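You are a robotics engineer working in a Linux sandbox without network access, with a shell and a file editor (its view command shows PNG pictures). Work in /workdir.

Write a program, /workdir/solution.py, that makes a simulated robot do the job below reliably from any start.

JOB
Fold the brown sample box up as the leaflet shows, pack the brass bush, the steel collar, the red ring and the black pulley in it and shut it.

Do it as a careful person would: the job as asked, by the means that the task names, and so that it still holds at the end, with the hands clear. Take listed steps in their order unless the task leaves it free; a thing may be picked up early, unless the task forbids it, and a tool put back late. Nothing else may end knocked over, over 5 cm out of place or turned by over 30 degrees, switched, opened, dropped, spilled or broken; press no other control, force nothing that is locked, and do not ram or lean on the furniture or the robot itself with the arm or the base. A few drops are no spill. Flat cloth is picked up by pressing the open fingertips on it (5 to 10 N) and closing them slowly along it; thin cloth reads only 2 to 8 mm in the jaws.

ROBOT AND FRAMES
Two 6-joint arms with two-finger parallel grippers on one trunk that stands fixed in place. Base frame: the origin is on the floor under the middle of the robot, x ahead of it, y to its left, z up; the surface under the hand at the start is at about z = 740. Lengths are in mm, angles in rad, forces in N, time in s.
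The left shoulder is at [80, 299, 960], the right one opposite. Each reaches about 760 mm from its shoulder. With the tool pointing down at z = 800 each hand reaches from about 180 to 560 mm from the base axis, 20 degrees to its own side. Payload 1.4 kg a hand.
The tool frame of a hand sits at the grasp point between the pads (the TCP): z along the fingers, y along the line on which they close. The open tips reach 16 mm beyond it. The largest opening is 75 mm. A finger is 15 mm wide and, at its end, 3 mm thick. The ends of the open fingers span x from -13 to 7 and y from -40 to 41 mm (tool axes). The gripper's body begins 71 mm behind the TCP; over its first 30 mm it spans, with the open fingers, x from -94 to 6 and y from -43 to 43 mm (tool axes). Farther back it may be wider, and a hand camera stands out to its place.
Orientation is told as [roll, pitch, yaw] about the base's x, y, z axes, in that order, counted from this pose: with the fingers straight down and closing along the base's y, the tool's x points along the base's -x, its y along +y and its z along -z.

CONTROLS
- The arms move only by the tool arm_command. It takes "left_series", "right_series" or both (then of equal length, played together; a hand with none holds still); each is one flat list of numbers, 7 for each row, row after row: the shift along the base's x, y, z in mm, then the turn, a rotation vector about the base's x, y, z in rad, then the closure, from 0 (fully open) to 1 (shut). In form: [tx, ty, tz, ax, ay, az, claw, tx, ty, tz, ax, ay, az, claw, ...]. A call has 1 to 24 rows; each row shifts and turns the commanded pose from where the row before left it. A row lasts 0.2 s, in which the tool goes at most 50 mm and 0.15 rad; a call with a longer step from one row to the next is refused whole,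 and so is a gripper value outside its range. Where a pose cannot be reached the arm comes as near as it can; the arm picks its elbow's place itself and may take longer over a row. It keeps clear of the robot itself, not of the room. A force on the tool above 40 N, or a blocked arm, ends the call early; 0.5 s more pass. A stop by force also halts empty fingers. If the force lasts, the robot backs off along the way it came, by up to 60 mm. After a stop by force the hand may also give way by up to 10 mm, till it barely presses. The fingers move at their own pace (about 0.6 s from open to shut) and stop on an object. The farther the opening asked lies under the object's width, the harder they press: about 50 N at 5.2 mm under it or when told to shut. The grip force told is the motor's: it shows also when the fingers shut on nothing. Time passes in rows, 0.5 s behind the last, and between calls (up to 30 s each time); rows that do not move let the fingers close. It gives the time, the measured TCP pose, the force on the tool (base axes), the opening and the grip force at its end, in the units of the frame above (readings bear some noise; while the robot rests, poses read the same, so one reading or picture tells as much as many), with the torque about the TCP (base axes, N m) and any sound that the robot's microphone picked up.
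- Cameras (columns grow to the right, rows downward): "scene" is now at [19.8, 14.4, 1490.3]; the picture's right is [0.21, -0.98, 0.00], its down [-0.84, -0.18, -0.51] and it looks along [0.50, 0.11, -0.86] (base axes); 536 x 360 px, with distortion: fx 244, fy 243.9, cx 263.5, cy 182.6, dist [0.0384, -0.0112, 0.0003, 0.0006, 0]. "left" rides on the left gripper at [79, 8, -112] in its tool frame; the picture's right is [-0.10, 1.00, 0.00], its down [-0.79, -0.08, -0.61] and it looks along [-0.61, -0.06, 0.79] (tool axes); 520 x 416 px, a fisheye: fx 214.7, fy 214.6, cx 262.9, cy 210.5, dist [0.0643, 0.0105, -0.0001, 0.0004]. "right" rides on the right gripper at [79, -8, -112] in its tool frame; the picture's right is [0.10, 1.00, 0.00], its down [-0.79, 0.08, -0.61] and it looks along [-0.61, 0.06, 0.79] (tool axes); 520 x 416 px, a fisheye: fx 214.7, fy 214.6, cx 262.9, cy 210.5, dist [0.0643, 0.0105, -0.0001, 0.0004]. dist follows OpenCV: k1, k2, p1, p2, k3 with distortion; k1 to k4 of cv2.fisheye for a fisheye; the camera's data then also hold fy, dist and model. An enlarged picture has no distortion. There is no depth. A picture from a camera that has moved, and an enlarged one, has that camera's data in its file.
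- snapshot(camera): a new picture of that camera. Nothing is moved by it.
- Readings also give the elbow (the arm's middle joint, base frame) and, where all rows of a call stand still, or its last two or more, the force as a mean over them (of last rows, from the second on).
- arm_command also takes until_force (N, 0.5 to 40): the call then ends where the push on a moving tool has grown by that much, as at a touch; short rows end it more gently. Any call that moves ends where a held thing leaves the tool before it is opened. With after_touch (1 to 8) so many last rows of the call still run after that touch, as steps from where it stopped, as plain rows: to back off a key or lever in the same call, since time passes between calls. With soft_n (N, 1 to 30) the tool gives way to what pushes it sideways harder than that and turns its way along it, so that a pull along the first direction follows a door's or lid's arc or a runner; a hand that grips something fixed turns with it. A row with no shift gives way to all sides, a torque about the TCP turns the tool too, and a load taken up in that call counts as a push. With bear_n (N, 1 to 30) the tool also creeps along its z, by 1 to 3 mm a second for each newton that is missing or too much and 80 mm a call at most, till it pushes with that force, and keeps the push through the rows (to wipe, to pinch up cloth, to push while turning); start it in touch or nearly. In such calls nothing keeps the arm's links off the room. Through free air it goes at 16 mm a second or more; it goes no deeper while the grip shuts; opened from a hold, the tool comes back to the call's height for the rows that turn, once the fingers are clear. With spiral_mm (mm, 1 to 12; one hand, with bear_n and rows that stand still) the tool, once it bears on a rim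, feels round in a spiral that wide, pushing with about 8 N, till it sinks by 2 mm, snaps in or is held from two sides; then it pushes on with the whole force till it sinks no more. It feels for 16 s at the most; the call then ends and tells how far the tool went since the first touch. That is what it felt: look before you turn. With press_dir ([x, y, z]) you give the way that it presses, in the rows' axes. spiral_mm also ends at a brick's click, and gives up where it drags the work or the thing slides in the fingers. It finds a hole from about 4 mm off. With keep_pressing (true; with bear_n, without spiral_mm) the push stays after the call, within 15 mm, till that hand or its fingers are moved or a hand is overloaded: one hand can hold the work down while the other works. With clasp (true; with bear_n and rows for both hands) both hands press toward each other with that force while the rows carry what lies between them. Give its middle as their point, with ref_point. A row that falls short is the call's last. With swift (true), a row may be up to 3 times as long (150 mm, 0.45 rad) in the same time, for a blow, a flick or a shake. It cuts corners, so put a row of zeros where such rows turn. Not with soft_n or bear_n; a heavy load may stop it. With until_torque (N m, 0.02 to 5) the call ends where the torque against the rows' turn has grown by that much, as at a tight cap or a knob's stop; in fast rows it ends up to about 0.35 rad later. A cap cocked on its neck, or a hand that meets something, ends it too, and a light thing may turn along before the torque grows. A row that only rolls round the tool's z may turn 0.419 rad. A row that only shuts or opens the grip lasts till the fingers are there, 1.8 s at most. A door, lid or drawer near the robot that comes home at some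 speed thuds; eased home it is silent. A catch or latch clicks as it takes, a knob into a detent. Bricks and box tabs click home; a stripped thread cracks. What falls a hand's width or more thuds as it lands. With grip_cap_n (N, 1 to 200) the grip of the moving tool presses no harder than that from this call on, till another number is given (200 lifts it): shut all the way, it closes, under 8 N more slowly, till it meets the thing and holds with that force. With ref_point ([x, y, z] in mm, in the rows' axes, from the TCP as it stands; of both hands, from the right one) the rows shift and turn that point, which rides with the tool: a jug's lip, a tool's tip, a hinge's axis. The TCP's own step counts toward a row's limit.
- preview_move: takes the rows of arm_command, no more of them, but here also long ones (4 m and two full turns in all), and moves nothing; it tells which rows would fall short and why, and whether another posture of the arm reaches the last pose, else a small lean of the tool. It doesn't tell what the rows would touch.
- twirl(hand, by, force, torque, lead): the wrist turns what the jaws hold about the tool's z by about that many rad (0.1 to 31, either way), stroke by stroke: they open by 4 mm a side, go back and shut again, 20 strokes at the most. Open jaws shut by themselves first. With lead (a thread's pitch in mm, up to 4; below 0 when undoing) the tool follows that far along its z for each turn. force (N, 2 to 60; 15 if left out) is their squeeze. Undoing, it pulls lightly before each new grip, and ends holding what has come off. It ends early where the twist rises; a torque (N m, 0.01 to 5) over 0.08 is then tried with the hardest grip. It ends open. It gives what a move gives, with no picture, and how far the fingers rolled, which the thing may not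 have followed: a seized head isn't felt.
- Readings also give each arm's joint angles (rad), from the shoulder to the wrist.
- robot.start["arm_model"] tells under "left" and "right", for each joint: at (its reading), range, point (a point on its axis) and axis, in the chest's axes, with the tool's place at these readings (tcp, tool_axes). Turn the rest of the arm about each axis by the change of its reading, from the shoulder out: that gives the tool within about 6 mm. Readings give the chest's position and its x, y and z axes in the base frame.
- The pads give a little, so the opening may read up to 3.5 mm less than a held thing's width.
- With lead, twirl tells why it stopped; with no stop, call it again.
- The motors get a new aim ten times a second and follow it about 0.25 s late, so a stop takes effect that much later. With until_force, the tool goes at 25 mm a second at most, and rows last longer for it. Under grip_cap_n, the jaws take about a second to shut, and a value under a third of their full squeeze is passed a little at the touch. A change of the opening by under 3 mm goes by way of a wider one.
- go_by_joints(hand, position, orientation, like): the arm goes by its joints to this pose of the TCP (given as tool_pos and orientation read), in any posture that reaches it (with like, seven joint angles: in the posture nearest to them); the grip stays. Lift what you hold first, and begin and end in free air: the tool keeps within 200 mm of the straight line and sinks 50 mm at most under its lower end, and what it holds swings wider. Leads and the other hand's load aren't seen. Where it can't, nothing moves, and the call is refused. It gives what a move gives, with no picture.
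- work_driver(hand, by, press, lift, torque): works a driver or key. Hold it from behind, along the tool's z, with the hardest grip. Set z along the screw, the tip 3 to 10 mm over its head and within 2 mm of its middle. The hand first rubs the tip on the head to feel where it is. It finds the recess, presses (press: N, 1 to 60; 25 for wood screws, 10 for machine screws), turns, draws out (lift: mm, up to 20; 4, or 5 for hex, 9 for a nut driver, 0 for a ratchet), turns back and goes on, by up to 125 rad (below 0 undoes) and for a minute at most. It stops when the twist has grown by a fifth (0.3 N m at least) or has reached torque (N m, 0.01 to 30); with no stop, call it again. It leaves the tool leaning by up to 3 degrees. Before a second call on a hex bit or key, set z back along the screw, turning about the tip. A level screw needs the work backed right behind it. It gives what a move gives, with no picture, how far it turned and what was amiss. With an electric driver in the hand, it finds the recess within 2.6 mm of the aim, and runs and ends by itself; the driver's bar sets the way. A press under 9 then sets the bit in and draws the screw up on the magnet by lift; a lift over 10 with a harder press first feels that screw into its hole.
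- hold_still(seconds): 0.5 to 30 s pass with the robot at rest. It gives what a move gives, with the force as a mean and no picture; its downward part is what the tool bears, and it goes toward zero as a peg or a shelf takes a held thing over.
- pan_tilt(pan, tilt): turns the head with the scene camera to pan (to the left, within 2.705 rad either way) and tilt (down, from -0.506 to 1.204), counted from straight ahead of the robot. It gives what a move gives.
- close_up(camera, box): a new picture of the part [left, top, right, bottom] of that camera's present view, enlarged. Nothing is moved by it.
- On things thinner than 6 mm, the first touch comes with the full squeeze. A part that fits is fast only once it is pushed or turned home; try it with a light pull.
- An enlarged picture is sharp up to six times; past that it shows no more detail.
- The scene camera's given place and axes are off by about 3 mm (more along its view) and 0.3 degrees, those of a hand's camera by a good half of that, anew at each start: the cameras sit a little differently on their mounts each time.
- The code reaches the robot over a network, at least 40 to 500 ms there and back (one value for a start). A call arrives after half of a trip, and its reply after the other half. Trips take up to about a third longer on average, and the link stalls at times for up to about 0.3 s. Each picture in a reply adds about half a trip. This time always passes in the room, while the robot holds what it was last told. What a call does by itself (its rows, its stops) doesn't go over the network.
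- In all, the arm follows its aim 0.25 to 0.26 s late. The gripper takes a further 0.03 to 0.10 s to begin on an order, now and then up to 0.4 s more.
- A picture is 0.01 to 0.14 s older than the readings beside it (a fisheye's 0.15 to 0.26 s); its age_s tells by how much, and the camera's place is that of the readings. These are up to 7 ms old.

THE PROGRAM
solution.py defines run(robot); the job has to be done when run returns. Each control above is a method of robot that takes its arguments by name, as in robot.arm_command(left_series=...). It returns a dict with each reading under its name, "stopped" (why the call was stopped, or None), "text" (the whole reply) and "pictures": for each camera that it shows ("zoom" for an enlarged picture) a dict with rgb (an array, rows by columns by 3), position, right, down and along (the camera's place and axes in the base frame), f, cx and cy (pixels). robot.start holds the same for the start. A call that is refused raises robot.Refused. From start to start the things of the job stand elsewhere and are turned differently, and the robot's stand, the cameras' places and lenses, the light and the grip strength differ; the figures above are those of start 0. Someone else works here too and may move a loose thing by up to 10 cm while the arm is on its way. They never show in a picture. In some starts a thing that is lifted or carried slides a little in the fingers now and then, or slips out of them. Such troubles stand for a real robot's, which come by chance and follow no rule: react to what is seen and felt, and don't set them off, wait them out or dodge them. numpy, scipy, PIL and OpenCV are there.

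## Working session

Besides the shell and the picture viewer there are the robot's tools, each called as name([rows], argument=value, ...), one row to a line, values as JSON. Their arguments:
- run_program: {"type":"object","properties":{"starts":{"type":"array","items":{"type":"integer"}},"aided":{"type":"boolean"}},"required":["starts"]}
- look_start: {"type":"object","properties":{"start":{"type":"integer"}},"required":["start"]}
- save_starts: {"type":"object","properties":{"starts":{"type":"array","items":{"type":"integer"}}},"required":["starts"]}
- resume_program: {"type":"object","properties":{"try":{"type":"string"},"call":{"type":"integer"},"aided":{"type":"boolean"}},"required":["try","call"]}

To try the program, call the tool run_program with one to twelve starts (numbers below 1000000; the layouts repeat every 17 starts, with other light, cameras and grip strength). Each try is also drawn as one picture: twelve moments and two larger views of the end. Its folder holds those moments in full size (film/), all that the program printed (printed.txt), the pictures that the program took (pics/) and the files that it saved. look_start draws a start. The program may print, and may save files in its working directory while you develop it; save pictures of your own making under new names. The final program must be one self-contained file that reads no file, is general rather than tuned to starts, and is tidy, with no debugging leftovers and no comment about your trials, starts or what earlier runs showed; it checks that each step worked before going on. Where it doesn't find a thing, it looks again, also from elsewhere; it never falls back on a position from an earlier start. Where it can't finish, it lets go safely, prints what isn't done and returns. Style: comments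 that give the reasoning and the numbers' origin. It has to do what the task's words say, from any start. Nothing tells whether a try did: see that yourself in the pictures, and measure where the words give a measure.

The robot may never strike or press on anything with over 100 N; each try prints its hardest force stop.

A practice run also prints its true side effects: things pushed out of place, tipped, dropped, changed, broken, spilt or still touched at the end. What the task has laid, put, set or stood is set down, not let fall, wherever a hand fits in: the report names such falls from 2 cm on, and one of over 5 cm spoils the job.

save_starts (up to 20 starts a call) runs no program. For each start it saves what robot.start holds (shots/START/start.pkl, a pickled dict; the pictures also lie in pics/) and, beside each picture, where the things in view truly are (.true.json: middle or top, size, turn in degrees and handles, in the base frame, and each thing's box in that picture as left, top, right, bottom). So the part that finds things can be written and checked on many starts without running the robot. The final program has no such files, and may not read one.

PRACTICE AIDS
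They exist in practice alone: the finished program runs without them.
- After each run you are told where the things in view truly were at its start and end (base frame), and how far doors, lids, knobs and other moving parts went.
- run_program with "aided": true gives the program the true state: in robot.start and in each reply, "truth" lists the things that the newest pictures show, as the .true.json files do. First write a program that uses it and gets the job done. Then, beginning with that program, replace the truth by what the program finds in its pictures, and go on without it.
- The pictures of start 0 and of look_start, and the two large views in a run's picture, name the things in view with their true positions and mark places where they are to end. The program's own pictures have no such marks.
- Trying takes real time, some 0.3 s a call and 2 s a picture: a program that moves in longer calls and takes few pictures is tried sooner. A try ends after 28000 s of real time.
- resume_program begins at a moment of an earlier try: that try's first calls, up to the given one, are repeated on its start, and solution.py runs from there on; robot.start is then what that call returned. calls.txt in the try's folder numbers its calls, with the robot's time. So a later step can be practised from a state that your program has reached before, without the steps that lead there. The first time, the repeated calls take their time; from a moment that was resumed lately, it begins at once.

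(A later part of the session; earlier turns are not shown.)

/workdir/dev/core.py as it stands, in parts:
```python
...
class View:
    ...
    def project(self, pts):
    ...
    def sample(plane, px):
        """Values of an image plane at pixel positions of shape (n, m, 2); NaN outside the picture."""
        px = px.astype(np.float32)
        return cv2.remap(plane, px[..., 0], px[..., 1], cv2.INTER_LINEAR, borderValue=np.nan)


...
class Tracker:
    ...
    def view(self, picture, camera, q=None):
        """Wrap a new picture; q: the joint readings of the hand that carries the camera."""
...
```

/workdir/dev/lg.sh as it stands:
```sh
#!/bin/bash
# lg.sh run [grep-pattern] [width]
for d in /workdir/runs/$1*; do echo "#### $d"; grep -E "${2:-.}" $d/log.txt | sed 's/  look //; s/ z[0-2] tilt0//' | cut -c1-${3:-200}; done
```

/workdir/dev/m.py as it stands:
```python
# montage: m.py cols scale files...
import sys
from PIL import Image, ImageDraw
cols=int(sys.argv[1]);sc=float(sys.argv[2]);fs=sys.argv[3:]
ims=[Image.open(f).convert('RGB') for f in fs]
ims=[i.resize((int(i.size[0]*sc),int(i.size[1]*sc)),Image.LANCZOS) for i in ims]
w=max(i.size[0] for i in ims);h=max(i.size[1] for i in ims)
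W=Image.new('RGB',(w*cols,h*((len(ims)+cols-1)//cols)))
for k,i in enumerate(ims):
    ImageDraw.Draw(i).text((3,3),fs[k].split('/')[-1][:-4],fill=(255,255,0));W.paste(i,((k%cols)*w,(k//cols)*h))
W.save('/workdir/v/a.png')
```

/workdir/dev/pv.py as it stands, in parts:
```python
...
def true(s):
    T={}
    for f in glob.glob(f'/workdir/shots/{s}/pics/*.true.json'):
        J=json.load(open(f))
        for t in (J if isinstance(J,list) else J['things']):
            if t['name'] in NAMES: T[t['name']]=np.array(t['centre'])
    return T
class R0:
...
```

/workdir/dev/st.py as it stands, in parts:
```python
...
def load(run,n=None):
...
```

run_program(starts=[100,101,102,103,104,105,106,107], aided=true)

```text
start 100: the program ran to its end; ended at 233 s after 144 calls; force stops 0; side effects: sample box on the floor; picture: runs/083_start100/film.png
truly, at the start (base frame, mm): brown sample box middle [485.0, 173.0, 741.0], turned -175.0 degrees; brass bush middle [681.0, 447.0, 750.0], turned -39.0 degrees; brown sample box inside top [485.0, 171.0, 743.0], turned -175.0 degrees; steel collar middle [643.0, -302.0, 748.0], turned -54.0 degrees; red ring middle [458.0, -229.0, 749.0], turned -38.0 degrees; black pulley middle [592.0, 480.0, 749.0], turned 89.0 degrees; brown sample box right front ear middle [361.0, 264.0, 741.0], turned to -0.0 degrees (shut 90.0, open 0.0); brown sample box right lid wing middle [399.0, -35.0, 741.0], turned to 0.0 degrees (shut 90.0, open 0.0); brown sample box right side middle [370.0, 162.0, 741.0], turned to 0.0 degrees (shut 90.0, open 0.0); brown sample box right back ear middle [379.0, 62.0, 741.0], turned to 0.0 degrees (shut 90.0, open 0.0); brown sample box front wall middle [476.0, 273.0, 741.0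], turned to -0.0 degrees (shut 90.0, open 0.0); brown sample box wall top middle [473.0, 300.0, 741.0], turned to -0.0 degrees (shut 90.0, open 0.0); brown sample box inner wall middle [471.0, 327.0, 741.0], turned to 0.0 degrees (shut 90.0, open 0.0); brown sample box lid middle [503.0, -23.0, 741.0], turned to 0.0 degrees (shut 90.0, open 0.0); brown sample box lid flap middle [511.0, -113.0, 741.0], turned to 0.0 degrees (shut 90.0, open 0.0); brown sample box back wall middle [494.0, 72.0, 741.0], turned to -0.0 degrees (shut 90.0, open 0.0)
truly, at the end (base frame, mm): brown sample box middle [306.0, 150.0, 30.0], turned -178.0 degrees; brass bush middle [484.0, 436.0, 750.0], turned -34.0 degrees; brown sample box inside top [306.0, 148.0, 32.0], turned -178.0 degrees; steel collar middle [427.0, -415.0, 748.0], turned -72.0 degrees; red ring middle [387.0, -342.0, 749.0], turned -58.0 degrees; black pulley middle [386.0, 422.0, 749.0], turned 92.0 degrees
truly, parts that move: brown sample box right front ear turns from 90 (shut) to 0 (open) degrees: -0 at the start, -0 to -0 on the way, 0 at the end; brown sample box right lid wing turns from 90 (shut) to 0 (open) degrees: 0 at the start, 0 to 0.2 on the way, 0.2 at the end; brown sample box right side turns from 90 (shut) to 0 (open) degrees: 0 at the start, 0 to 25.5 on the way, 8.2 at the end; brown sample box right back ear turns from 90 (shut) to 0 (open) degrees: 0 at the start, 0 to 0 on the way, 0 at the end; brown sample box front wall turns from 90 (shut) to 0 (open) degrees: -0 at the start, -0 to 0.2 on the way, 0.2 at the end; brown sample box wall top turns from 90 (shut) to 0 (open) degrees: -0 at the start, -0.2 to -0 on the way, -0.2 at the end; brown sample box inner wall turns from 90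 (shut) to 0 (open) degrees: 0 at the start, 0 to 0.2 on the way, 0.2 at the end; brown sample box lid turns from 90 (shut) to 0 (open) degrees: 0 at the start, 0 to 0 on the way, 0 at the end

start 101: the program ran to its end; ended at 50 s after 30 calls; force stops 0; side effects: none; picture: runs/083_start101/film.png
truly, at the start (base frame, mm): brown sample box middle [337.0, 34.0, 741.0], turned 156.0 degrees; brass bush middle [426.0, 267.0, 750.0], turned -120.0 degrees; brown sample box inside top [336.0, 32.0, 743.0], turned 156.0 degrees; steel collar middle [414.0, -435.0, 748.0], turned 108.0 degrees; red ring middle [373.0, -348.0, 749.0], turned 89.0 degrees; black pulley middle [232.0, 271.0, 749.0], turned -57.0 degrees; brown sample box left lid wing middle [352.0, -191.0, 741.0], turned to 0.0 degrees (shut 90.0, open 0.0); brown sample box front wall middle [378.0, 126.0, 741.0], turned to -0.0 degrees (shut 90.0, open 0.0); brown sample box right front ear middle [273.0, 174.0, 741.0], turned to -0.0 degrees (shut 90.0, open 0.0); brown sample box wall top middle [389.0, 151.0, 741.0], turned to -0.0 degrees (shut 90.0, open 0.0); brown sample box left back ear middle [401.0, -105.0, 741.0], turned to 0.0 degrees (shut 90.0, open 0.0); brown sample box right side middle [231.0, 81.0, 741.0], turned to 0.0 degrees (shut 90.0, open 0.0); brown sample box lid middle [257.0, -146.0, 741.0], turned to 0.0 degrees (shut 90.0, open 0.0); brown sample box inner wall middle [400.0, 175.0, 741.0], turned to 0.0 degrees (shut 90.0, open 0.0); brown sample box back wall middle [296.0, -58.0, 741.0], turned to -0.0 degrees (shut 90.0, open 0.0); brown sample box lid flap middle [220.0, -229.0, 741.0], turned to 0.0 degrees (shut 90.0, open 0.0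)
truly, at the end (base frame, mm): brown sample box middle [337.0, 34.0, 741.0], turned 156.0 degrees; brass bush middle [426.0, 267.0, 750.0], turned -120.0 degrees; brown sample box inside top [336.0, 32.0, 743.0], turned 156.0 degrees; steel collar middle [414.0, -435.0, 748.0], turned 108.0 degrees; red ring middle [373.0, -348.0, 749.0], turned 89.0 degrees; black pulley middle [232.0, 271.0, 749.0], turned -57.0 degrees; brown sample box left lid wing middle [352.0, -191.0, 741.0], turned to 0.0 degrees (shut 90.0, open 0.0); brown sample box lid flap middle [220.0, -229.0, 741.0], turned to 0.0 degrees (shut 90.0, open 0.0); brown sample box lid middle [257.0, -146.0, 741.0], turned to 0.0 degrees (shut 90.0, open 0.0); brown sample box left back ear middle [401.0, -105.0, 741.0], turned to 0.0 degrees (shut 90.0, open 0.0); brown sample box back wall middle [296.0, -58.0, 741.0], turned to -0.0 degrees (shut 90.0, open 0.0); brown sample box right front ear middle [273.0, 174.0, 741.0], turned to -0.0 degrees (shut 90.0, open 0.0); brown sample box right lid wing middle [159.0, -106.0, 741.0], turned to 0.0 degrees (shut 90.0, open 0.0); brown sample box right side middle [231.0, 81.0, 741.0], turned to 0.0 degrees (shut 90.0, open 0.0); brown sample box inner wall middle [400.0, 175.0, 741.0], turned to 0.0 degrees (shut 90.0, open 0.0); brown sample box wall top middle [389.0, 151.0, 741.0], turned to -0.0 degrees (shut 90.0, open 0.0)
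truly, parts that move: brown sample box left lid wing turns from 90 (shut) to 0 (open) degrees: 0 at the start, 0 to 0 on the way, 0 at the end; brown sample box front wall turns from 90 (shut) to 0 (open) degrees: -0 at the start, -0 to -0 on the way, -0 at the end; brown sample box right front ear turns from 90 (shut) to 0 (open) degrees: -0 at the start, -0 to -0 on the way, -0 at the end; brown sample box wall top turns from 90 (shut) to 0 (open) degrees: -0 at the start, -0 to -0 on the way, -0 at the end; brown sample box left back ear turns from 90 (shut) to 0 (open) degrees: 0 at the start, 0 to 0 on the way, 0 at the end; brown sample box right side turns from 90 (shut) to 0 (open) degrees: 0 at the start, 0 to 0 on the way, 0 at the end; brown sample box lid turns from 90 (shut) to 0 (open) degrees: 0 at the start, 0 to 0 on the way, 0 at the end; brown sample box inner wall turns from 90 (shut) to 0 (open) degrees: 0 at the start, 0 to 0 on the way, 0 at the end

start 102: the program ran to its end; ended at 1156 s after 584 calls; force stops 0; side effects: none; picture: runs/083_start102/film.png
truly, at the start (base frame, mm): brown sample box middle [463.0, 143.0, 741.0], turned 170.0 degrees; brass bush middle [308.0, 501.0, 750.0], turned 49.0 degrees; brown sample box inside top [463.0, 141.0, 743.0], turned 170.0 degrees; steel collar middle [524.0, -161.0, 748.0], turned 71.0 degrees; red ring middle [423.0, -233.0, 749.0], turned 56.0 degrees; black pulley middle [324.0, 431.0, 749.0], turned 2.0 degrees; brown sample box right lid wing middle [325.0, -35.0, 741.0], turned to 0.0 degrees (shut 90.0, open 0.0); brown sample box right back ear middle [332.0, 64.0, 741.0], turned to 0.0 degrees (shut 90.0, open 0.0); brown sample box lid middle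 [429.0, -50.0, 741.0], turned to 0.0 degrees (shut 90.0, open 0.0); brown sample box right front ear middle [367.0, 264.0, 741.0], turned to -0.0 degrees (shut 90.0, open 0.0); brown sample box lid flap middle [413.0, -140.0, 741.0], turned to 0.0 degrees (shut 90.0, open 0.0); brown sample box back wall middle [446.0, 44.0, 741.0], turned to -0.0 degrees (shut 90.0, open 0.0); brown sample box right side middle [349.0, 163.0, 741.0], turned to 0.0 degrees (shut 90.0, open 0.0); brown sample box inner wall middle [490.0, 296.0, 741.0], turned to 0.0 degrees (shut 90.0, open 0.0); brown sample box wall top middle [485.0, 269.0, 741.0], turned to -0.0 degrees (shut 90.0, open 0.0); brown sample box front wall middle [481.0, 242.0, 741.0], turned to -0.0 degrees (shut 90.0, open 0.0)
truly, at the end (base frame, mm): brown sample box wall top middle [395.0, 75.0, 790.0], turned to 80.8 degrees (shut 90.0, open 0.0); brown sample box front wall middle [395.0, 79.0, 766.0], turned to 89.5 degrees (shut 90.0, open 0.0); brown sample box inner wall middle [395.0, 72.0, 767.0], turned to 98.2 degrees (shut 90.0, open 0.0); brown sample box back wall middle [397.0, -74.0, 766.0], turned to 90.4 degrees (shut 90.0, open 0.0); brown sample box right side middle [304.0, 1.0, 766.0], turned to 89.5 degrees (shut 90.0, open 0.0); brown sample box right lid wing middle [308.0, -2.0, 768.0], turned to 87.8 degrees (shut 90.0, open 0.0); brown sample box lid middle [396.0, -3.0, 786.0], turned to 92.2 degrees (shut 90.0, open 0.0); brown sample box left side middle [488.0, 3.0, 766.0], turned to 89.5 degrees (shut 90.0, open 0.0)
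truly, parts that move: brown sample box right lid wing turns from 90 (shut) to 0 (open) degrees: 0 at the start, 0 to 138.5 on the way, 87.8 at the end; brown sample box right back ear turns from 90 (shut) to 0 (open) degrees: 0 at the start, -4.5 to 134.7 on the way, 89.9 at the end; brown sample box lid turns from 90 (shut) to 0 (open) degrees: 0 at the start, -1.8 to 92.2 on the way, 92.2 at the end; brown sample box right front ear turns from 90 (shut) to 0 (open) degrees: -0 at the start, -4.3 to 137.4 on the way, 89.6 at the end; brown sample box lid flap turns from 90 (shut) to 0 (open) degrees: 0 at the start, 0 to 140.6 on the way, 88.1 at the end; brown sample box back wall turns from 90 (shut) to 0 (open) degrees: -0 at the start, -1 to 90.5 on the way, 90.4 at the end; brown sample box right side turns from 90 (shut) to 0 (open) degrees: 0 at the start, 0 to 137.6 on the way, 89.5 at the end; brown sample box inner wall turns from 90 (shut) to 0 (open) degrees: 0 at the start, 0 to 109.3 on the way, 98.2 at the end

start 103: the program ran to its end; ended at 1092 s after 610 calls; force stops 0; side effects: none; picture: runs/083_start103/film.png
truly, at the start (base frame, mm): brown sample box middle [422.0, 85.0, 741.0], turned 154.0 degrees; brass bush middle [466.0, 335.0, 750.0], turned 19.0 degrees; brown sample box inside top [421.0, 84.0, 743.0], turned 154.0 degrees; steel collar middle [650.0, -270.0, 748.0], turned -135.0 degrees; red ring middle [504.0, -323.0, 749.0], turned 139.0 degrees; black pulley middle [615.0, 423.0, 749.0], turned 102.0 degrees; brown sample box lid middle [337.0, -92.0, 741.0], turned to -0.0 degrees (shut 90.0, open 0.0); brown sample box lid flap middle [298.0, -174.0, 741.0], turned to 0.0 degrees (shut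 90.0, open 0.0); brown sample box right front ear middle [362.0, 227.0, 741.0], turned to -0.0 degrees (shut 90.0, open 0.0); brown sample box right lid wing middle [241.0, -49.0, 741.0], turned to 0.0 degrees (shut 90.0, open 0.0); brown sample box right side middle [318.0, 135.0, 741.0], turned to 0.0 degrees (shut 90.0, open 0.0); brown sample box left lid wing middle [431.0, -140.0, 741.0], turned to 0.0 degrees (shut 90.0, open 0.0); brown sample box back wall middle [378.0, -6.0, 741.0], turned to -0.0 degrees (shut 90.0, open 0.0); brown sample box front wall middle [466.0, 176.0, 741.0], turned to -0.0 degrees (shut 90.0, open 0.0); brown sample box right back ear middle [275.0, 45.0, 741.0], turned to 0.0 degrees (shut 90.0, open 0.0); brown sample box wall top middle [478.0, 201.0, 741.0], turned to -0.0 degrees (shut 90.0, open 0.0)
truly, at the end (base frame, mm): brown sample box inside top [387.0, 7.0, 743.0], turned -180.0 degrees; brown sample box wall top middle [387.0, 83.0, 790.0], turned to 81.0 degrees (shut 90.0, open 0.0); brown sample box front wall middle [387.0, 86.0, 766.0], turned to 89.5 degrees (shut 90.0, open 0.0); brown sample box inner wall middle [387.0, 79.0, 767.0], turned to 98.0 degrees (shut 90.0, open 0.0); brown sample box back wall middle [388.0, -67.0, 766.0], turned to 90.5 degrees (shut 90.0, open 0.0); brown sample box right side middle [296.0, 8.0, 766.0], turned to 89.5 degrees (shut 90.0, open 0.0); brown sample box right lid wing middle [300.0, 6.0, 768.0], turned to 87.8 degrees (shut 90.0, open 0.0); brown sample box lid middle [387.0, 4.0, 786.0], turned to 92.2 degrees (shut 90.0, open 0.0); brown sample box left side middle [479.0, 10.0, 766.0], turned to 89.5 degrees (shut 90.0, open 0.0)
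truly, parts that move: brown sample box lid turns from 90 (shut) to 0 (open) degrees: -0 at the start, -2 to 92.2 on the way, 92.2 at the end; brown sample box lid flap turns from 90 (shut) to 0 (open) degrees: 0 at the start, 0 to 139.2 on the way, 88.1 at the end; brown sample box right front ear turns from 90 (shut) to 0 (open) degrees: -0 at the start, -5.2 to 137.5 on the way, 89.6 at the end; brown sample box right lid wing turns from 90 (shut) to 0 (open) degrees: 0 at the start, 0 to 138.4 on the way, 87.8 at the end; brown sample box right side turns from 90 (shut) to 0 (open) degrees: 0 at the start, 0 to 138.2 on the way, 89.5 at the end; brown sample box left lid wing turns from 90 (shut) to 0 (open) degrees: 0 at the start, 0 to 139 on the way, 87.8 at the end; brown sample box back wall turns from 90 (shut) to 0 (open) degrees: -0 at the start, -1.7 to 90.5 on the way, 90.5 at the end; brown sample box front wall turns from 90 (shut) to 0 (open) degrees: -0 at the start, -0.5 to 91.3 on the way, 89.5 at the end

start 104: the program ran to its end; ended at 1015 s after 612 calls; force stops 0; side effects: none; picture: runs/083_start104/film.png
truly, at the start (base frame, mm): brown sample box middle [332.0, 170.0, 741.0], turned 169.0 degrees; brass bush middle [294.0, 462.0, 750.0], turned -58.0 degrees; brown sample box inside top [332.0, 168.0, 743.0], turned 169.0 degrees; steel collar middle [545.0, -202.0, 748.0], turned 109.0 degrees; red ring middle [296.0, -292.0, 749.0], turned 160.0 degrees; black pulley middle [521.0, 478.0, 749.0], turned -53.0 degrees; brown sample box inner wall middle [363.0, 322.0, 741.0], turned to 0.0 degrees (shut 90.0, open 0.0); brown sample box wall top middle [358.0, 296.0, 741.0], turned to -0.0 degrees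 (shut 90.0, open 0.0); brown sample box front wall middle [352.0, 269.0, 741.0], turned to -0.0 degrees (shut 90.0, open 0.0); brown sample box right front ear middle [239.0, 294.0, 741.0], turned to -0.0 degrees (shut 90.0, open 0.0); brown sample box left front ear middle [466.0, 248.0, 741.0], turned to -0.0 degrees (shut 90.0, open 0.0); brown sample box right side middle [219.0, 193.0, 741.0], turned to 0.0 degrees (shut 90.0, open 0.0); brown sample box left side middle [446.0, 147.0, 741.0], turned to 0.0 degrees (shut 90.0, open 0.0); brown sample box back wall middle [312.0, 71.0, 741.0], turned to -0.0 degrees (shut 90.0, open 0.0); brown sample box lid flap middle [275.0, -111.0, 741.0], turned to 0.0 degrees (shut 90.0, open 0.0); brown sample box right back ear middle [199.0, 95.0, 741.0], turned to 0.0 degrees (shut 90.0, open 0.0)
truly, at the end (base frame, mm): brown sample box wall top middle [390.0, 87.0, 790.0], turned to 81.5 degrees (shut 90.0, open 0.0); brown sample box front wall middle [390.0, 90.0, 766.0], turned to 89.5 degrees (shut 90.0, open 0.0); brown sample box inner wall middle [391.0, 83.0, 767.0], turned to 97.5 degrees (shut 90.0, open 0.0); brown sample box back wall middle [398.0, -63.0, 766.0], turned to 90.5 degrees (shut 90.0, open 0.0); brown sample box right side middle [302.0, 9.0, 766.0], turned to 89.5 degrees (shut 90.0, open 0.0); brown sample box right lid wing middle [307.0, 7.0, 768.0], turned to 87.8 degrees (shut 90.0, open 0.0); brown sample box lid middle [394.0, 9.0, 786.0], turned to 92.2 degrees (shut 90.0, open 0.0); box leaflet middle [641.0, 167.0, 873.0], turned -90.0 degrees; brown sample box left side middle [486.0, 18.0, 766.0], turned to 89.5 degrees (shut 90.0, open 0.0)
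truly, parts that move: brown sample box inner wall turns from 90 (shut) to 0 (open) degrees: 0 at the start, 0 to 108.1 on the way, 97.5 at the end; brown sample box wall top turns from 90 (shut) to 0 (open) degrees: -0 at the start, -0.3 to 107.9 on the way, 81.5 at the end; brown sample box front wall turns from 90 (shut) to 0 (open) degrees: -0 at the start, -0.2 to 89.9 on the way, 89.5 at the end; brown sample box right front ear turns from 90 (shut) to 0 (open) degrees: -0 at the start, -5.5 to 137.2 on the way, 89.6 at the end; brown sample box left front ear turns from 90 (shut) to 0 (open) degrees: -0 at the start, -5.5 to 138.1 on the way, 89.6 at the end; brown sample box right side turns from 90 (shut) to 0 (open) degrees: 0 at the start, 0 to 138.4 on the way, 89.5 at the end; brown sample box left side turns from 90 (shut) to 0 (open) degrees: 0 at the start, 0 to 138.4 on the way, 89.5 at the end; brown sample box back wall turns from 90 (shut) to 0 (open) degrees: -0 at the start, -1.3 to 90.5 on the way, 90.5 at the end

start 105: the program ran to its end; ended at 119 s after 77 calls; force stops 0; side effects: sample box is still touched; picture: runs/083_start105/film.png
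truly, at the start (base frame, mm): brown sample box middle [319.0, 78.0, 741.0], turned 155.0 degrees; brass bush middle [469.0, 347.0, 750.0], turned -89.0 degrees; brown sample box inside top [319.0, 76.0, 743.0], turned 155.0 degrees; steel collar middle [480.0, -337.0, 748.0], turned 39.0 degrees; red ring middle [453.0, -105.0, 749.0], turned -9.0 degrees; black pulley middle [241.0, 291.0, 749.0], turned 36.0 degrees; brown sample box right front ear middle [259.0, 220.0, 741.0], turned to -0.0 degrees (shut 90.0, open 0.0); brown sample box inner wall middle [386.0, 218.0, 741.0], turned to -0.0 degrees (shut 90.0, open 0.0); brown sample box wall top middle [374.0, 193.0, 741.0], turned to -0.0 degrees (shut 90.0, open 0.0); brown sample box front wall middle [362.0, 169.0, 741.0], turned to -0.0 degrees (shut 90.0, open 0.0); brown sample box right side middle [215.0, 127.0, 741.0], turned to 0.0 degrees (shut 90.0, open 0.0); brown sample box left front ear middle [468.0, 121.0, 741.0], turned to -0.0 degrees (shut 90.0, open 0.0); brown sample box left side middle [424.0, 28.0, 741.0], turned to 0.0 degrees (shut 90.0, open 0.0); brown sample box lid flap middle [196.0, -182.0, 741.0], turned to 0.0 degrees (shut 90.0, open 0.0); brown sample box right back ear middle [172.0, 36.0, 741.0], turned to 0.0 degrees (shut 90.0, open 0.0); brown sample box back wall middle [276.0, -13.0, 741.0], turned to -0.0 degrees (shut 90.0, open 0.0)
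truly, at the end (base frame, mm): brown sample box middle [363.0, 129.0, 741.0], turned 170.0 degrees; brass bush middle [276.0, 371.0, 750.0], turned -47.0 degrees; brown sample box inside top [362.0, 127.0, 743.0], turned 170.0 degrees; steel collar middle [480.0, -337.0, 748.0], turned 39.0 degrees; red ring middle [377.0, -343.0, 749.0], turned -43.0 degrees; black pulley middle [377.0, 417.0, 749.0], turned -31.0 degrees; brown sample box right side middle [249.0, 149.0, 742.0], turned to 0.1 degrees (shut 90.0, open 0.0); brown sample box right front ear middle [267.0, 250.0, 742.0], turned to 0.0 degrees (shut 90.0, open 0.0); brown sample box right back ear middle [232.0, 50.0, 742.0], turned to 0.1 degrees (shut 90.0, open 0.0); brown sample box front wall middle [380.0, 228.0, 742.0], turned to 0.1 degrees (shut 90.0, open 0.0); brown sample box wall top middle [385.0, 255.0, 742.0], turned to -0.2 degrees (shut 90.0, open 0.0); brown sample box back wall middle [345.0, 29.0, 742.0], turned to 0.1 degrees (shut 90.0, open 0.0); brown sample box inner wall middle [389.0, 281.0, 742.0], turned to 0.2 degrees (shut 90.0, open 0.0); brown sample box right lid wing middle [224.0, -49.0, 742.0], turned to 0.2 degrees (shut 90.0, open 0.0); brown sample box lid flap middle [313.0, -154.0, 742.0], turned to 0.4 degrees (shut 90.0, open 0.0); brown sample box left side middle [477.0, 109.0, 742.0], turned to 0.0 degrees (shut 90.0, open 0.0)
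truly, parts that move: brown sample box right front ear turns from 90 (shut) to 0 (open) degrees: -0 at the start, -0 to -0 on the way, 0 at the end; brown sample box inner wall turns from 90 (shut) to 0 (open) degrees: -0 at the start, -0 to 0.2 on the way, 0.2 at the end; brown sample box wall top turns from 90 (shut) to 0 (open) degrees: -0 at the start, -0.2 to -0 on the way, -0.2 at the end; brown sample box front wall turns from 90 (shut) to 0 (open) degrees: -0 at the start, -0 to 0.1 on the way, 0.1 at the end; brown sample box right side turns from 90 (shut) to 0 (open) degrees: 0 at the start, 0 to 0.1 on the way, 0.1 at the end; brown sample box left front ear turns from 90 (shut) to 0 (open) degrees: -0 at the start, -0 to -0 on the way, 0 at the end; brown sample box left side turns from 90 (shut) to 0 (open) degrees: 0 at the start, 0 to 0 on the way, 0 at the end; brown sample box lid flap turns from 90 (shut) to 0 (open) degrees: 0 at the start, 0 to 0.4 on the way, 0.4 at the end

start 106: the program ran to its end; ended at 1079 s after 613 calls; force stops 0; side effects: none; picture: runs/083_start106/film.png
truly, at the start (base frame, mm): brown sample box middle [420.0, 141.0, 741.0], turned 160.0 degrees; brass bush middle [537.0, 473.0, 750.0], turned -142.0 degrees; brown sample box inside top [419.0, 139.0, 743.0], turned 160.0 degrees; steel collar middle [467.0, -186.0, 748.0], turned 2.0 degrees; red ring middle [365.0, -230.0, 749.0], turned 121.0 degrees; black pulley middle [430.0, 438.0, 749.0], turned -95.0 degrees; brown sample box right lid wing middle [254.0, -11.0, 741.0], turned to 0.0 degrees (shut 90.0, open 0.0); brown sample box right side middle [311.0, 180.0, 741.0], turned to 0.0 degrees (shut 90.0, open 0.0);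 brown sample box right front ear middle [346.0, 276.0, 741.0], turned to -0.0 degrees (shut 90.0, open 0.0); brown sample box lid middle [354.0, -44.0, 741.0], turned to 0.0 degrees (shut 90.0, open 0.0); brown sample box lid flap middle [323.0, -130.0, 741.0], turned to 0.0 degrees (shut 90.0, open 0.0); brown sample box right back ear middle [277.0, 85.0, 741.0], turned to 0.0 degrees (shut 90.0, open 0.0); brown sample box front wall middle [454.0, 236.0, 741.0], turned to -0.0 degrees (shut 90.0, open 0.0); brown sample box back wall middle [386.0, 46.0, 741.0], turned to -0.0 degrees (shut 90.0, open 0.0); brown sample box wall top middle [463.0, 261.0, 741.0], turned to -0.0 degrees (shut 90.0, open 0.0); brown sample box inner wall middle [472.0, 287.0, 741.0], turned to 0.0 degrees (shut 90.0, open 0.0)
truly, at the end (base frame, mm): brown sample box inside top [382.0, 10.0, 743.0], turned -178.0 degrees; brown sample box wall top middle [380.0, 85.0, 790.0], turned to 80.7 degrees (shut 90.0, open 0.0); brown sample box front wall middle [380.0, 89.0, 766.0], turned to 89.5 degrees (shut 90.0, open 0.0); brown sample box inner wall middle [380.0, 81.0, 767.0], turned to 98.3 degrees (shut 90.0, open 0.0); brown sample box back wall middle [384.0, -65.0, 766.0], turned to 90.5 degrees (shut 90.0, open 0.0); brown sample box right side middle [290.0, 9.0, 766.0], turned to 89.5 degrees (shut 90.0, open 0.0); brown sample box right lid wing middle [294.0, 7.0, 768.0], turned to 87.8 degrees (shut 90.0, open 0.0); brown sample box lid middle [382.0, 7.0, 786.0], turned to 92.2 degrees (shut 90.0, open 0.0); brown sample box left side middle [474.0, 14.0, 766.0], turned to 89.5 degrees (shut 90.0, open 0.0); box leaflet middle [688.0, 137.0, 873.0], turned -89.0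 degrees
truly, parts that move: brown sample box right lid wing turns from 90 (shut) to 0 (open) degrees: 0 at the start, 0 to 139 on the way, 87.8 at the end; brown sample box right side turns from 90 (shut) to 0 (open) degrees: 0 at the start, 0 to 137.8 on the way, 89.5 at the end; brown sample box right front ear turns from 90 (shut) to 0 (open) degrees: -0 at the start, -4.6 to 137.6 on the way, 89.6 at the end; brown sample box lid turns from 90 (shut) to 0 (open) degrees: 0 at the start, -1.8 to 92.2 on the way, 92.2 at the end; brown sample box lid flap turns from 90 (shut) to 0 (open) degrees: 0 at the start, 0 to 139.8 on the way, 88.1 at the end; brown sample box right back ear turns from 90 (shut) to 0 (open) degrees: 0 at the start, -4.7 to 138.6 on the way, 90 at the end; brown sample box front wall turns from 90 (shut) to 0 (open) degrees: -0 at the start, -0.5 to 91.7 on the way, 89.5 at the end; brown sample box back wall turns from 90 (shut) to 0 (open) degrees: -0 at the start, -1.8 to 90.5 on the way, 90.5 at the end

start 107: the program ran to its end; ended at 1257 s after 684 calls; force stops 0; side effects: none; picture: runs/083_start107/film.png
truly, at the start (base frame, mm): brown sample box middle [451.0, -155.0, 741.0], turned -14.0 degrees; brass bush middle [575.0, 259.0, 750.0], turned 77.0 degrees; brown sample box inside top [452.0, -153.0, 743.0], turned -14.0 degrees; steel collar middle [345.0, -394.0, 748.0], turned -113.0 degrees; red ring middle [648.0, -283.0, 749.0], turned -94.0 degrees; black pulley middle [490.0, 239.0, 749.0], turned 95.0 degrees; brown sample box left front ear middle [314.0, -227.0, 741.0], turned to -0.0 degrees (shut 90.0, open 0.0); brown sample box left side middle [339.0, -127.0, 741.0],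 turned to 0.0 degrees (shut 90.0, open 0.0); brown sample box front wall middle [427.0, -253.0, 741.0], turned to -0.0 degrees (shut 90.0, open 0.0); brown sample box wall top middle [420.0, -279.0, 741.0], turned to -0.0 degrees (shut 90.0, open 0.0); brown sample box inner wall middle [414.0, -306.0, 741.0], turned to 0.0 degrees (shut 90.0, open 0.0); brown sample box left back ear middle [363.0, -30.0, 741.0], turned to 0.0 degrees (shut 90.0, open 0.0); brown sample box back wall middle [476.0, -57.0, 741.0], turned to -0.0 degrees (shut 90.0, open 0.0); brown sample box right front ear middle [539.0, -282.0, 741.0], turned to -0.0 degrees (shut 90.0, open 0.0); brown sample box right side middle [563.0, -183.0, 741.0], turned to 0.0 degrees (shut 90.0, open 0.0); brown sample box left lid wing middle [397.0, 64.0, 741.0], turned to 0.0 degrees (shut 90.0, open 0.0)
truly, at the end (base frame, mm): brown sample box middle [380.0, -2.0, 741.0], turned 2.0 degrees; brown sample box inside top [380.0, 0.0, 743.0], turned 2.0 degrees; brown sample box wall top middle [383.0, -76.0, 790.0], turned to 82.2 degrees (shut 90.0, open 0.0); brown sample box front wall middle [383.0, -79.0, 766.0], turned to 89.5 degrees (shut 90.0, open 0.0); brown sample box inner wall middle [383.0, -72.0, 767.0], turned to 96.9 degrees (shut 90.0, open 0.0); brown sample box left back ear middle [312.0, 68.0, 766.0], turned to 89.9 degrees (shut 90.0, open 0.0); brown sample box back wall middle [377.0, 74.0, 766.0], turned to 90.4 degrees (shut 90.0, open 0.0); brown sample box left side middle [288.0, -6.0, 766.0], turned to 89.5 degrees (shut 90.0, open 0.0); brown sample box left lid wing middle [292.0, -3.0, 768.0], turned to 87.8 degrees (shut 90.0, open 0.0); brown sample box lid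 middle [380.0, 2.0, 786.0], turned to 92.2 degrees (shut 90.0, open 0.0); brown sample box right side middle [471.0, 2.0, 766.0], turned to 89.5 degrees (shut 90.0, open 0.0)
truly, parts that move: brown sample box left front ear turns from 90 (shut) to 0 (open) degrees: -0 at the start, -4.4 to 137.3 on the way, 89.6 at the end; brown sample box left side turns from 90 (shut) to 0 (open) degrees: 0 at the start, 0 to 137.7 on the way, 89.5 at the end; brown sample box front wall turns from 90 (shut) to 0 (open) degrees: -0 at the start, -0.3 to 91.7 on the way, 89.5 at the end; brown sample box wall top turns from 90 (shut) to 0 (open) degrees: -0 at the start, -0.2 to 117.4 on the way, 82.2 at the end; brown sample box inner wall turns from 90 (shut) to 0 (open) degrees: 0 at the start, 0 to 108.8 on the way, 96.9 at the end; brown sample box left back ear turns from 90 (shut) to 0 (open) degrees: 0 at the start, -4.6 to 135.8 on the way, 89.9 at the end; brown sample box back wall turns from 90 (shut) to 0 (open) degrees: -0 at the start, -3.3 to 90.5 on the way, 90.4 at the end; brown sample box right front ear turns from 90 (shut) to 0 (open) degrees: -0 at the start, -6.7 to 135.3 on the way, 89.6 at the end
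```

```bash
cd /workdir; dev/lg.sh 083 'TROUBLE|END|!! [0-9]+ the |short by' 200; tail -n +1 runs/083_start100/log.txt | sed 's/  look //' | awk '/#8[0-9] |#9[0-9] |#1[0-9][0-9] /{f=1} f' | cut -c1-190 | head -50
```

```text
#### /workdir/runs/083_start100
  !! 62 the brass bush is not between the fingers
  !! 120 TROUBLE the box is not recognised @ sides:140 stand_up:285 roll:213 look:66
  !! 132 TROUBLE the box is not recognised @ sides:140 stand_up:285 overfold:260 take_hold:232 look:66
  !! 144 TROUBLE the box is not recognised @ sides:140 stand_up:285 overfold:260 take_hold:232 look:66
END #144 t230 box 401,134,183 (true 306,150,182 z-710 tilt12) s+=49(8)
#### /workdir/runs/083_start101
   > 5 left hand out of reach, approached as far as the arm can: row 14 (row 14: the arm would meet the robot's body; short by 4.0 mm and 0.0 rad)
   > 7 left hand out of reach, approached as far as the arm can: row 1 (row 1: the arm would meet the robot's body; short by 11.0 mm and 0.0 rad)
   > 13 left hand out of reach, approached as far as the arm can: row 2 (row 2: the arm would meet the robot's body; short by 6.0 mm and 0.0 rad)
   > 14 left hand out of reach, approached as far as the arm can: row 1 (row 1: the arm would meet the robot's body; short by 7.0 mm and 0.0 rad)
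   > 15 left hand out of reach, approached as far as the arm can: row 1 (row 1: the arm would meet the robot's body; short by 3.0 mm and 0.0 rad)
  !! 15 the fingers have landed on the black pulley
   > 21 left hand out of reach, approached as far as the arm can: row 4 (row 4: the arm would meet the robot's body; short by 13.0 mm and 0.0 rad)
   > 23 left hand out of reach, approached as far as the arm can: row 5 (row 5: joint 4 at its end (1 is at the shoulder); short by 13.0 mm and 0.0 rad)
   > 27 left hand out of reach, approached as far as the arm can: row 2 (row 2: joint 4 at its end (1 is at the shoulder); short by 13.0 mm and 0.105 rad)
  !! 28 the black pulley is not where it was
   > 29 left hand out of reach, approached as far as the arm can: row 1 (row 1: joint 4 at its end (1 is at the shoulder); short by 41.0 mm and 0.0 rad)
  !! 29 TROUBLE a pose was out of reach @ sides:139 bring:130 clear_bench:230 survey:47 move:129
   > 30 left hand out of reach, approached as far as the arm can: row 1 (row 1: joint 4 at its end (1 is at the shoulder); short by 40.0 mm and 0.0 rad)
END #30 t50 box 339,32,156 (true 337,34,156) 
#### /workdir/runs/083_start102
END #584 t1156 box 382,10,182 (true 396,2,181) fr=89(90) to=69(81) in=103(98) ba=91(90) li=85(92) fl=89(88) s+=92(90) fe+=93(90) be+=90(90) w+=89(88) s-=91(89) fe-=91(90) be-=90(90) w-=89(88)
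#### /workdir/runs/083_start103
END #610 t1092 box 386,10,180 (true 387,9,180) fr=89(90) to=70(81) in=103(98) ba=91(90) li=86(92) fl=89(88) s+=93(90) fe+=88(90) be+=90(90) w+=89(88) s-=91(89) fe-=94(90) be-=90(90) w-=89(88)
#### /workdir/runs/083_start104
END #612 t1015 box 384,9,181 (true 394,13,183) fr=88(90) to=70(82) in=103(98) ba=91(90) li=86(92) fl=89(88) s+=93(90) fe+=93(90) be+=90(90) w+=89(88) s-=91(89) fe-=93(90) be-=90(90) w-=89(88)
#### /workdir/runs/083_start105
   > 72 left hand out of reach, approached as far as the arm can: row 1 (row 1: the arm would meet the robot's body; short by 6.0 mm and 0.017 rad)
   > 74 left hand out of reach, approached as far as the arm can: row 2 (row 2: the arm would meet the robot's body; short by 10.0 mm and 0.035 rad)
   > 76 left hand out of reach, approached as far as the arm can: row 1 (row 1: the arm would meet the robot's body; short by 16.0 mm and 0.122 rad)
  !! 76 TROUBLE a pose was out of reach @ sides:140 stand_up:285 roll:211 move:129
   > 77 left hand out of reach, approached as far as the arm can: row 1 (row 1: the arm would meet the robot's body; short by 10.0 mm and 0.0 rad)
END #77 t118 box 365,128,170 (true 363,129,170) 
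#### /workdir/runs/083_start106
END #613 t1079 box 384,10,181 (true 382,12,182) fr=89(90) to=69(81) in=102(98) ba=91(90) li=86(92) fl=89(88) s+=92(90) fe+=87(90) be+=90(90) w+=89(88) s-=91(90) fe-=94(90) be-=90(90) w-=89(88)
#### /workdir/runs/083_start107
  !! 319 TROUBLE the inner wall does not go down over the ears @ front:157 roll_in:377
  !! 574 the steel collar is not where it was put
END #684 t1257 box 384,-8,1 (true 380,-2,2) fr=89(90) to=70(82) in=102(97) ba=91(90) li=86(92) fl=89(88) s+=90(89) fe+=94(90) be+=90(90) w+=89(88) s-=93(90) fe-=87(90) be-=90(90) w-=89(88)
left 1.00 217 d0 #87 t142 box 490,171,185 (true 485,173,185 z1 tilt0) 
right 1.00 217 d0 #88 t142 box 489,170,185 (true 485,173,185 z1 tilt0) 
left 0.98 178 d0 #92 t150 box 395,130,182 (true 397,134,183 z2 tilt0) 
scene 0.91 190 d133 #95 t156 box 401,132,183 (true 397,135,183 z2 tilt0) 
left 0.99 150 d0 #97 t161 box 401,132,182 (true 397,135,183 z2 tilt0) 
    102 shut side+ w60.9 g12 F [-2.2  0.  19.1] M [ 0.3 -5.5 -0.6] 
    104 held side+ w59.2 g10 F [-1.9 -0.8 23. ] M [-0.5 -7.8 -0.6] s+=25.5
left 0.98 156 d0 #108 t178 box 401,133,182 (true 397,135,183 z1 tilt0) s+=8(8)
left 0.98 152 d0 #110 t181 box 401,134,183 (true 397,135,183 z1 tilt0) s+=8(8)
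   > 115 heard: thud
    115 shut side+ w0.0 g7 F [ 0.5  0.2 -0.1] M [ 0.  -0.2  0.1] 
left 0.00 0 d133 #118 t194 box 401,134,183 (true 306,150,182 z-710 tilt12) s+=49(8)
scene 0.00 7 d133 #119 t194 box 401,134,183 (true 306,150,182 z-710 tilt12) s+=49(8)
left 0.00 0 d133 #120 t194 box 401,134,183 (true 306,150,182 z-710 tilt12) s+=49(8)
  !! 120 TROUBLE the box is not recognised @ sides:140 stand_up:285 roll:213 look:66
scene 0.00 0 d133 #126 t205 box 401,134,183 (true 306,150,182 z-710 tilt12) s+=49(8)
left 0.00 4 d133 #127 t205 box 401,134,183 (true 306,150,182 z-710 tilt12) s+=49(8)
right 0.00 0 d133 #128 t205 box 401,134,183 (true 306,150,182 z-710 tilt12) s+=49(8)
  !! 128 == sides
left 0.00 0 d133 #130 t212 box 401,134,183 (true 306,150,182 z-710 tilt12) s+=49(8)
scene 0.00 10 d133 #131 t212 box 401,134,183 (true 306,150,182 z-710 tilt12) s+=49(8)
left 0.00 0 d133 #132 t212 box 401,134,183 (true 306,150,182 z-710 tilt12) s+=49(8)
  !! 132 TROUBLE the box is not recognised @ sides:140 stand_up:285 overfold:260 take_hold:232 look:66
scene 0.00 16 d133 #138 t224 box 401,134,183 (true 306,150,182 z-710 tilt12) s+=49(8)
left 0.00 5 d133 #139 t224 box 401,134,183 (true 306,150,182 z-710 tilt12) s+=49(8)
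right 0.00 5 d133 #140 t224 box 401,134,183 (true 306,150,182 z-710 tilt12) s+=49(8)
  !! 140 == sides
left 0.00 0 d133 #142 t230 box 401,134,183 (true 306,150,182 z-710 tilt12) s+=49(8)
scene 0.00 11 d133 #143 t230 box 401,134,183 (true 306,150,182 z-710 tilt12) s+=49(8)
left 0.00 0 d133 #144 t230 box 401,134,183 (true 306,150,182 z-710 tilt12) s+=49(8)
  !! 144 TROUBLE the box is not recognised @ sides:140 stand_up:285 overfold:260 take_hold:232 look:66
    self.stand_up(self.lead, 'side' + k, 25)
  File "/workdir/dev/steps.py", line 285, in stand_up
    (self.roll if self.bend(name) < 38 else self.overfold)(hand, name, along)
  File "/workdir/dev/steps.py", line 260, in overfold
    r = self.take_hold(hand, name, how, 0)
  File "/workdir/dev/steps.py", line 232, in take_hold
    rig.look(hand)
  File "/workdir/dev/rig.py", line 66, in look
    raise Trouble('the box is not recognised')
rig.Trouble: the box is not recognised


END #144 t230 box 401,134,183 (true 306,150,182 z-710 tilt12) s+=49(8)
```

View /workdir/runs/083_start103/film.png

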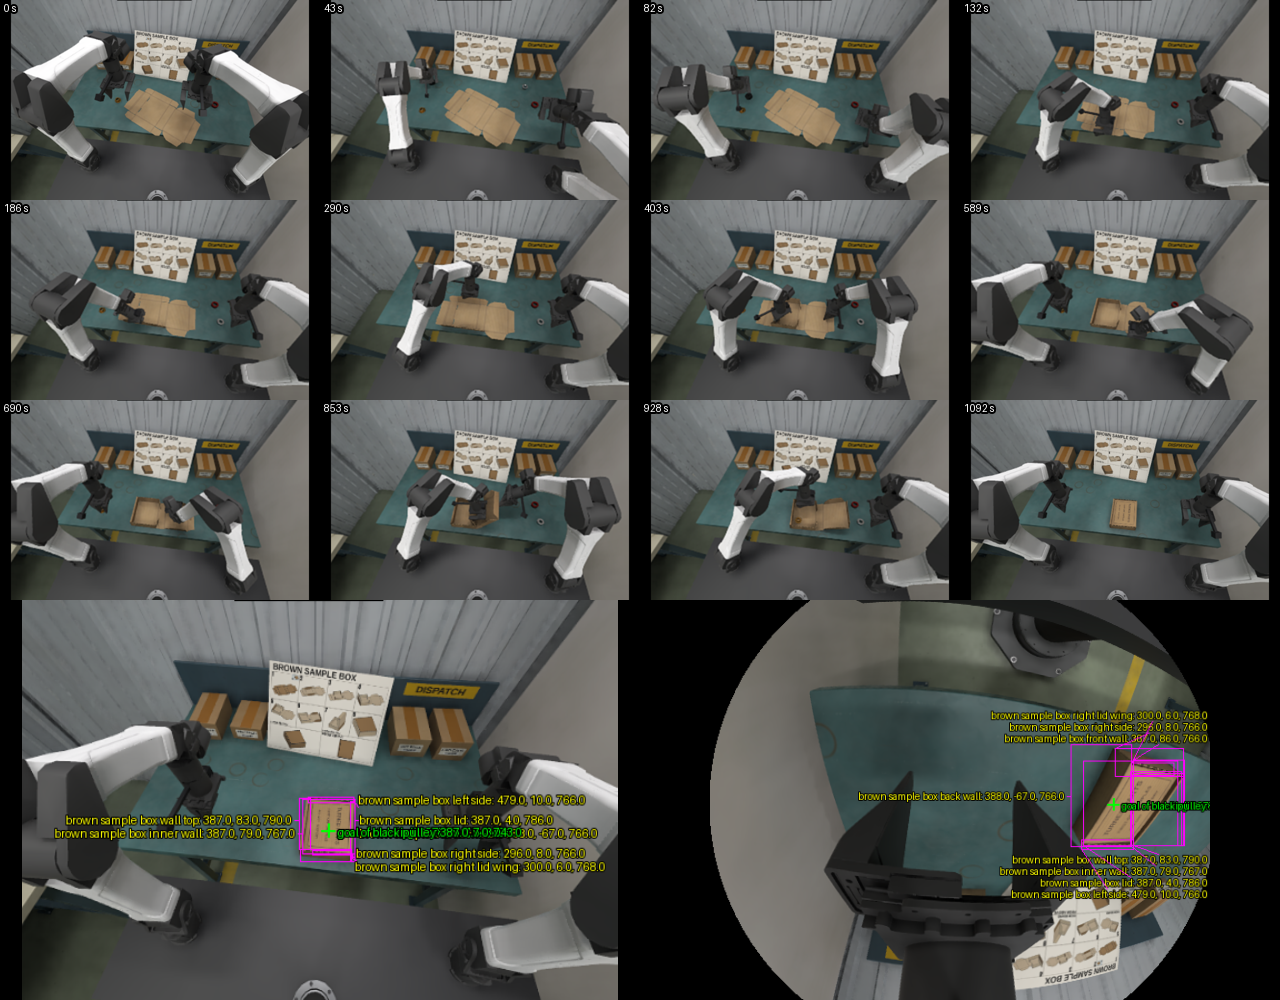

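```bash
cd /workdir/dev; cat > t23.py <<'E'
from pv import *
for s in range(17):
    g=Rig(R0(pickle.load(open(f'/workdir/shots/{s}/start.pkl','rb'))));v=g.box.view(g.reply['pictures']['scene'],'scene')
    o=[]
    for y0 in (-400,-250,-100,100,250,400):
        grid=np.mgrid[150:500:1,y0-60:y0+61:8,:1].transpose(1,2,3,0)[:,:,0]+TABLE*Z
        b=np.nan_to_num(v.sample(v.tint,v.project(grid)))<-0.18
        o.append(int(grid[np.argmax(b.mean(1)>0.4),0,0]))
    T=true(s);print(s,o,{k[-4:]:t[:2].astype(int).tolist() for k,t in T.items() if t[0]<300})
E
python3 t23.py; cd ..; cut -c1-170 runs/083_start101/log.txt | head -40; tail -n 22 runs/083_start105/log.txt | cut -c1-170 | head -12;  python3 dev/m.py 3 0.9 runs/083_start100/ov095.png runs/083_start100/ov110.png runs/083_start101/ov002.png runs/083_start101/ov006.png runs/083_start101/ov012.png runs/083_start101/ov020.png
```

```text
0 [218, 217, 218, 216, 215, 215] {}
1 [252, 251, 467, 253, 255, 252] {}
2 [192, 192, 411, 468, 192, 192] {'bush': [294, 462], 'ring': [296, -292]}
3 [194, 196, 370, 485, 195, 193] {'lley': [241, 292]}
4 [192, 193, 197, 201, 194, 193] {}
5 [261, 260, 257, 257, 259, 263] {}
6 [297, 304, 305, 303, 306, 300] {}
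7 [207, 207, 208, 209, 211, 210] {'ring': [278, -453]}
8 [197, 197, 201, 468, 469, 194] {'bush': [292, 491]}
9 [254, 251, 253, 252, 256, 249] {}
10 [400, 197, 324, 471, 198, 197] {}
11 [212, 213, 215, 215, 215, 208] {}
12 [260, 257, 258, 257, 258, 251] {}
13 [214, 215, 218, 213, 215, 210] {}
14 [207, 204, 226, 207, 206, 205] {}
15 [310, 306, 307, 307, 309, 308] {}
16 [200, 201, 436, 200, 198, 198] {'lley': [232, 271]}
  !! 0 == sides
  look scene 0.97 199 d0 #2 t8 box 338,32,156 (true 337,34,156 z1 tilt0) 
  !! 2 brass bush scene 0.95
    2 part brass bush scene [425.9 264.4  -0. ] err [-0.1 -2.6] true z (10.0, 0)
  !! 2 steel collar scene 0.69
  !! 2 red ring scene 0.85
    2 part red ring scene [ 371.  -346.1    0. ] err [-2.   1.9] true z (9.0, 0)
  !! 2 black pulley scene 0.97
    2 part black pulley scene [230.6 266.1   0. ] err [-1.4 -4.9] true z (9.0, 0)
  look left 0.96 119 d0 #3 t8 box 339,32,156 (true 337,34,156 z1 tilt0) 
  !! 3 steel collar left 0.71
  !! 3 red ring left 0.00
  look right 1.00 118 d0 #4 t8 box 339,32,156 (true 337,34,156 z1 tilt0) 
  !! 4 steel collar right 0.98
    4 part steel collar right [ 416. -440.   -0.] err [ 2. -5.] true z (8.0, 0)
  !! 4 red ring right 0.95
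    4 part red ring right [ 374.8 -351.7    0. ] err [ 1.8 -3.7] true z (9.0, 0)
   > 5 left hand out of reach, approached as far as the arm can: row 14 (row 14: the arm would meet the robot's body; short by 4.0 mm and 0.0 rad)
  !! 6 black pulley left 1.00
    6 part black pulley left [233.4 273.7   0. ] err [1.4 2.7] true z (9.0, 0)
   > 7 left hand out of reach, approached as far as the arm can: row 1 (row 1: the arm would meet the robot's body; short by 11.0 mm and 0.0 rad)
  !! 7 a pose was out of reach
  look scene 0.97 198 d0 #10 t21 box 339,32,156 (true 337,34,156 z1 tilt0) 
  !! 10 black pulley scene 0.97
    10 part black pulley scene [231.6 266.7   0. ] err [-0.4 -4.3] true z (9.0, 0)
  !! 12 black pulley left 1.00
    12 part black pulley left [233.5 273.4   0. ] err [1.5 2.4] true z (9.0, 0)
   > 13 left hand out of reach, approached as far as the arm can: row 2 (row 2: the arm would meet the robot's body; short by 6.0 mm and 0.0 rad)
   > 14 left hand out of reach, approached as far as the arm can: row 1 (row 1: the arm would meet the robot's body; short by 7.0 mm and 0.0 rad)
   > 15 left hand out of reach, approached as far as the arm can: row 1 (row 1: the arm would meet the robot's body; short by 3.0 mm and 0.0 rad)
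    15 ground 57.9 black pulley w72.1 g0 F [0.3 0.3 0. ] M [0.3 0.4 0.2] 
  !! 15 the fingers have landed on the black pulley
  look scene 0.97 199 d0 #18 t35 box 339,32,156 (true 337,34,156 z1 tilt0) 
  !! 18 black pulley scene 0.97
    18 part black pulley scene [231.7 266.3   0. ] err [-0.3 -4.7] true z (9.0, 0)
  !! 20 black pulley left 0.99
    20 part black pulley left [234. 274.   0.] err [2. 3.] true z (9.0, 0)
   > 21 left hand out of reach, approached as far as the arm can: row 4 (row 4: the arm would meet the robot's body; short by 13.0 mm and 0.0 rad)
  !! 21 a pose was out of reach
   > 23 left hand out of reach, approached as far as the arm can: row 5 (row 5: joint 4 at its end (1 is at the shoulder); short by 13.0 mm and 0.0 rad)
  look left 0.99 139 d0 #61 t94 box 377,126,173 (true 372,126,172 z2 tilt0) 
  look left 0.99 138 d0 #63 t97 box 376,127,173 (true 372,126,172 z2 tilt0) 
  look scene 0.97 249 d0 #66 t103 box 366,127,170 (true 365,128,170 z2 tilt0) 
  look left 0.99 154 d0 #68 t108 box 365,128,170 (true 365,128,170 z2 tilt0) 
   > 72 left hand out of reach, approached as far as the arm can: row 1 (row 1: the arm would meet the robot's body; short by 6.0 mm and 0.017 rad)
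    73 shut side+ w61.6 g8 F [-0.6 -0.3 14.7] M [-0.2 -1.2  0.4] 
   > 74 left hand out of reach, approached as far as the arm can: row 2 (row 2: the arm would meet the robot's body; short by 10.0 mm and 0.035 rad)
   > 76 left hand out of reach, approached as far as the arm can: row 1 (row 1: the arm would meet the robot's body; short by 16.0 mm and 0.122 rad)
  !! 76 TROUBLE a pose was out of reach @ sides:140 stand_up:285 roll:211 move:129
   > 77 left hand out of reach, approached as far as the arm can: row 1 (row 1: the arm would meet the robot's body; short by 10.0 mm and 0.0 rad)
  File "/workdir/dev/shut.py", line 194, in back_off
    self.recover()
```

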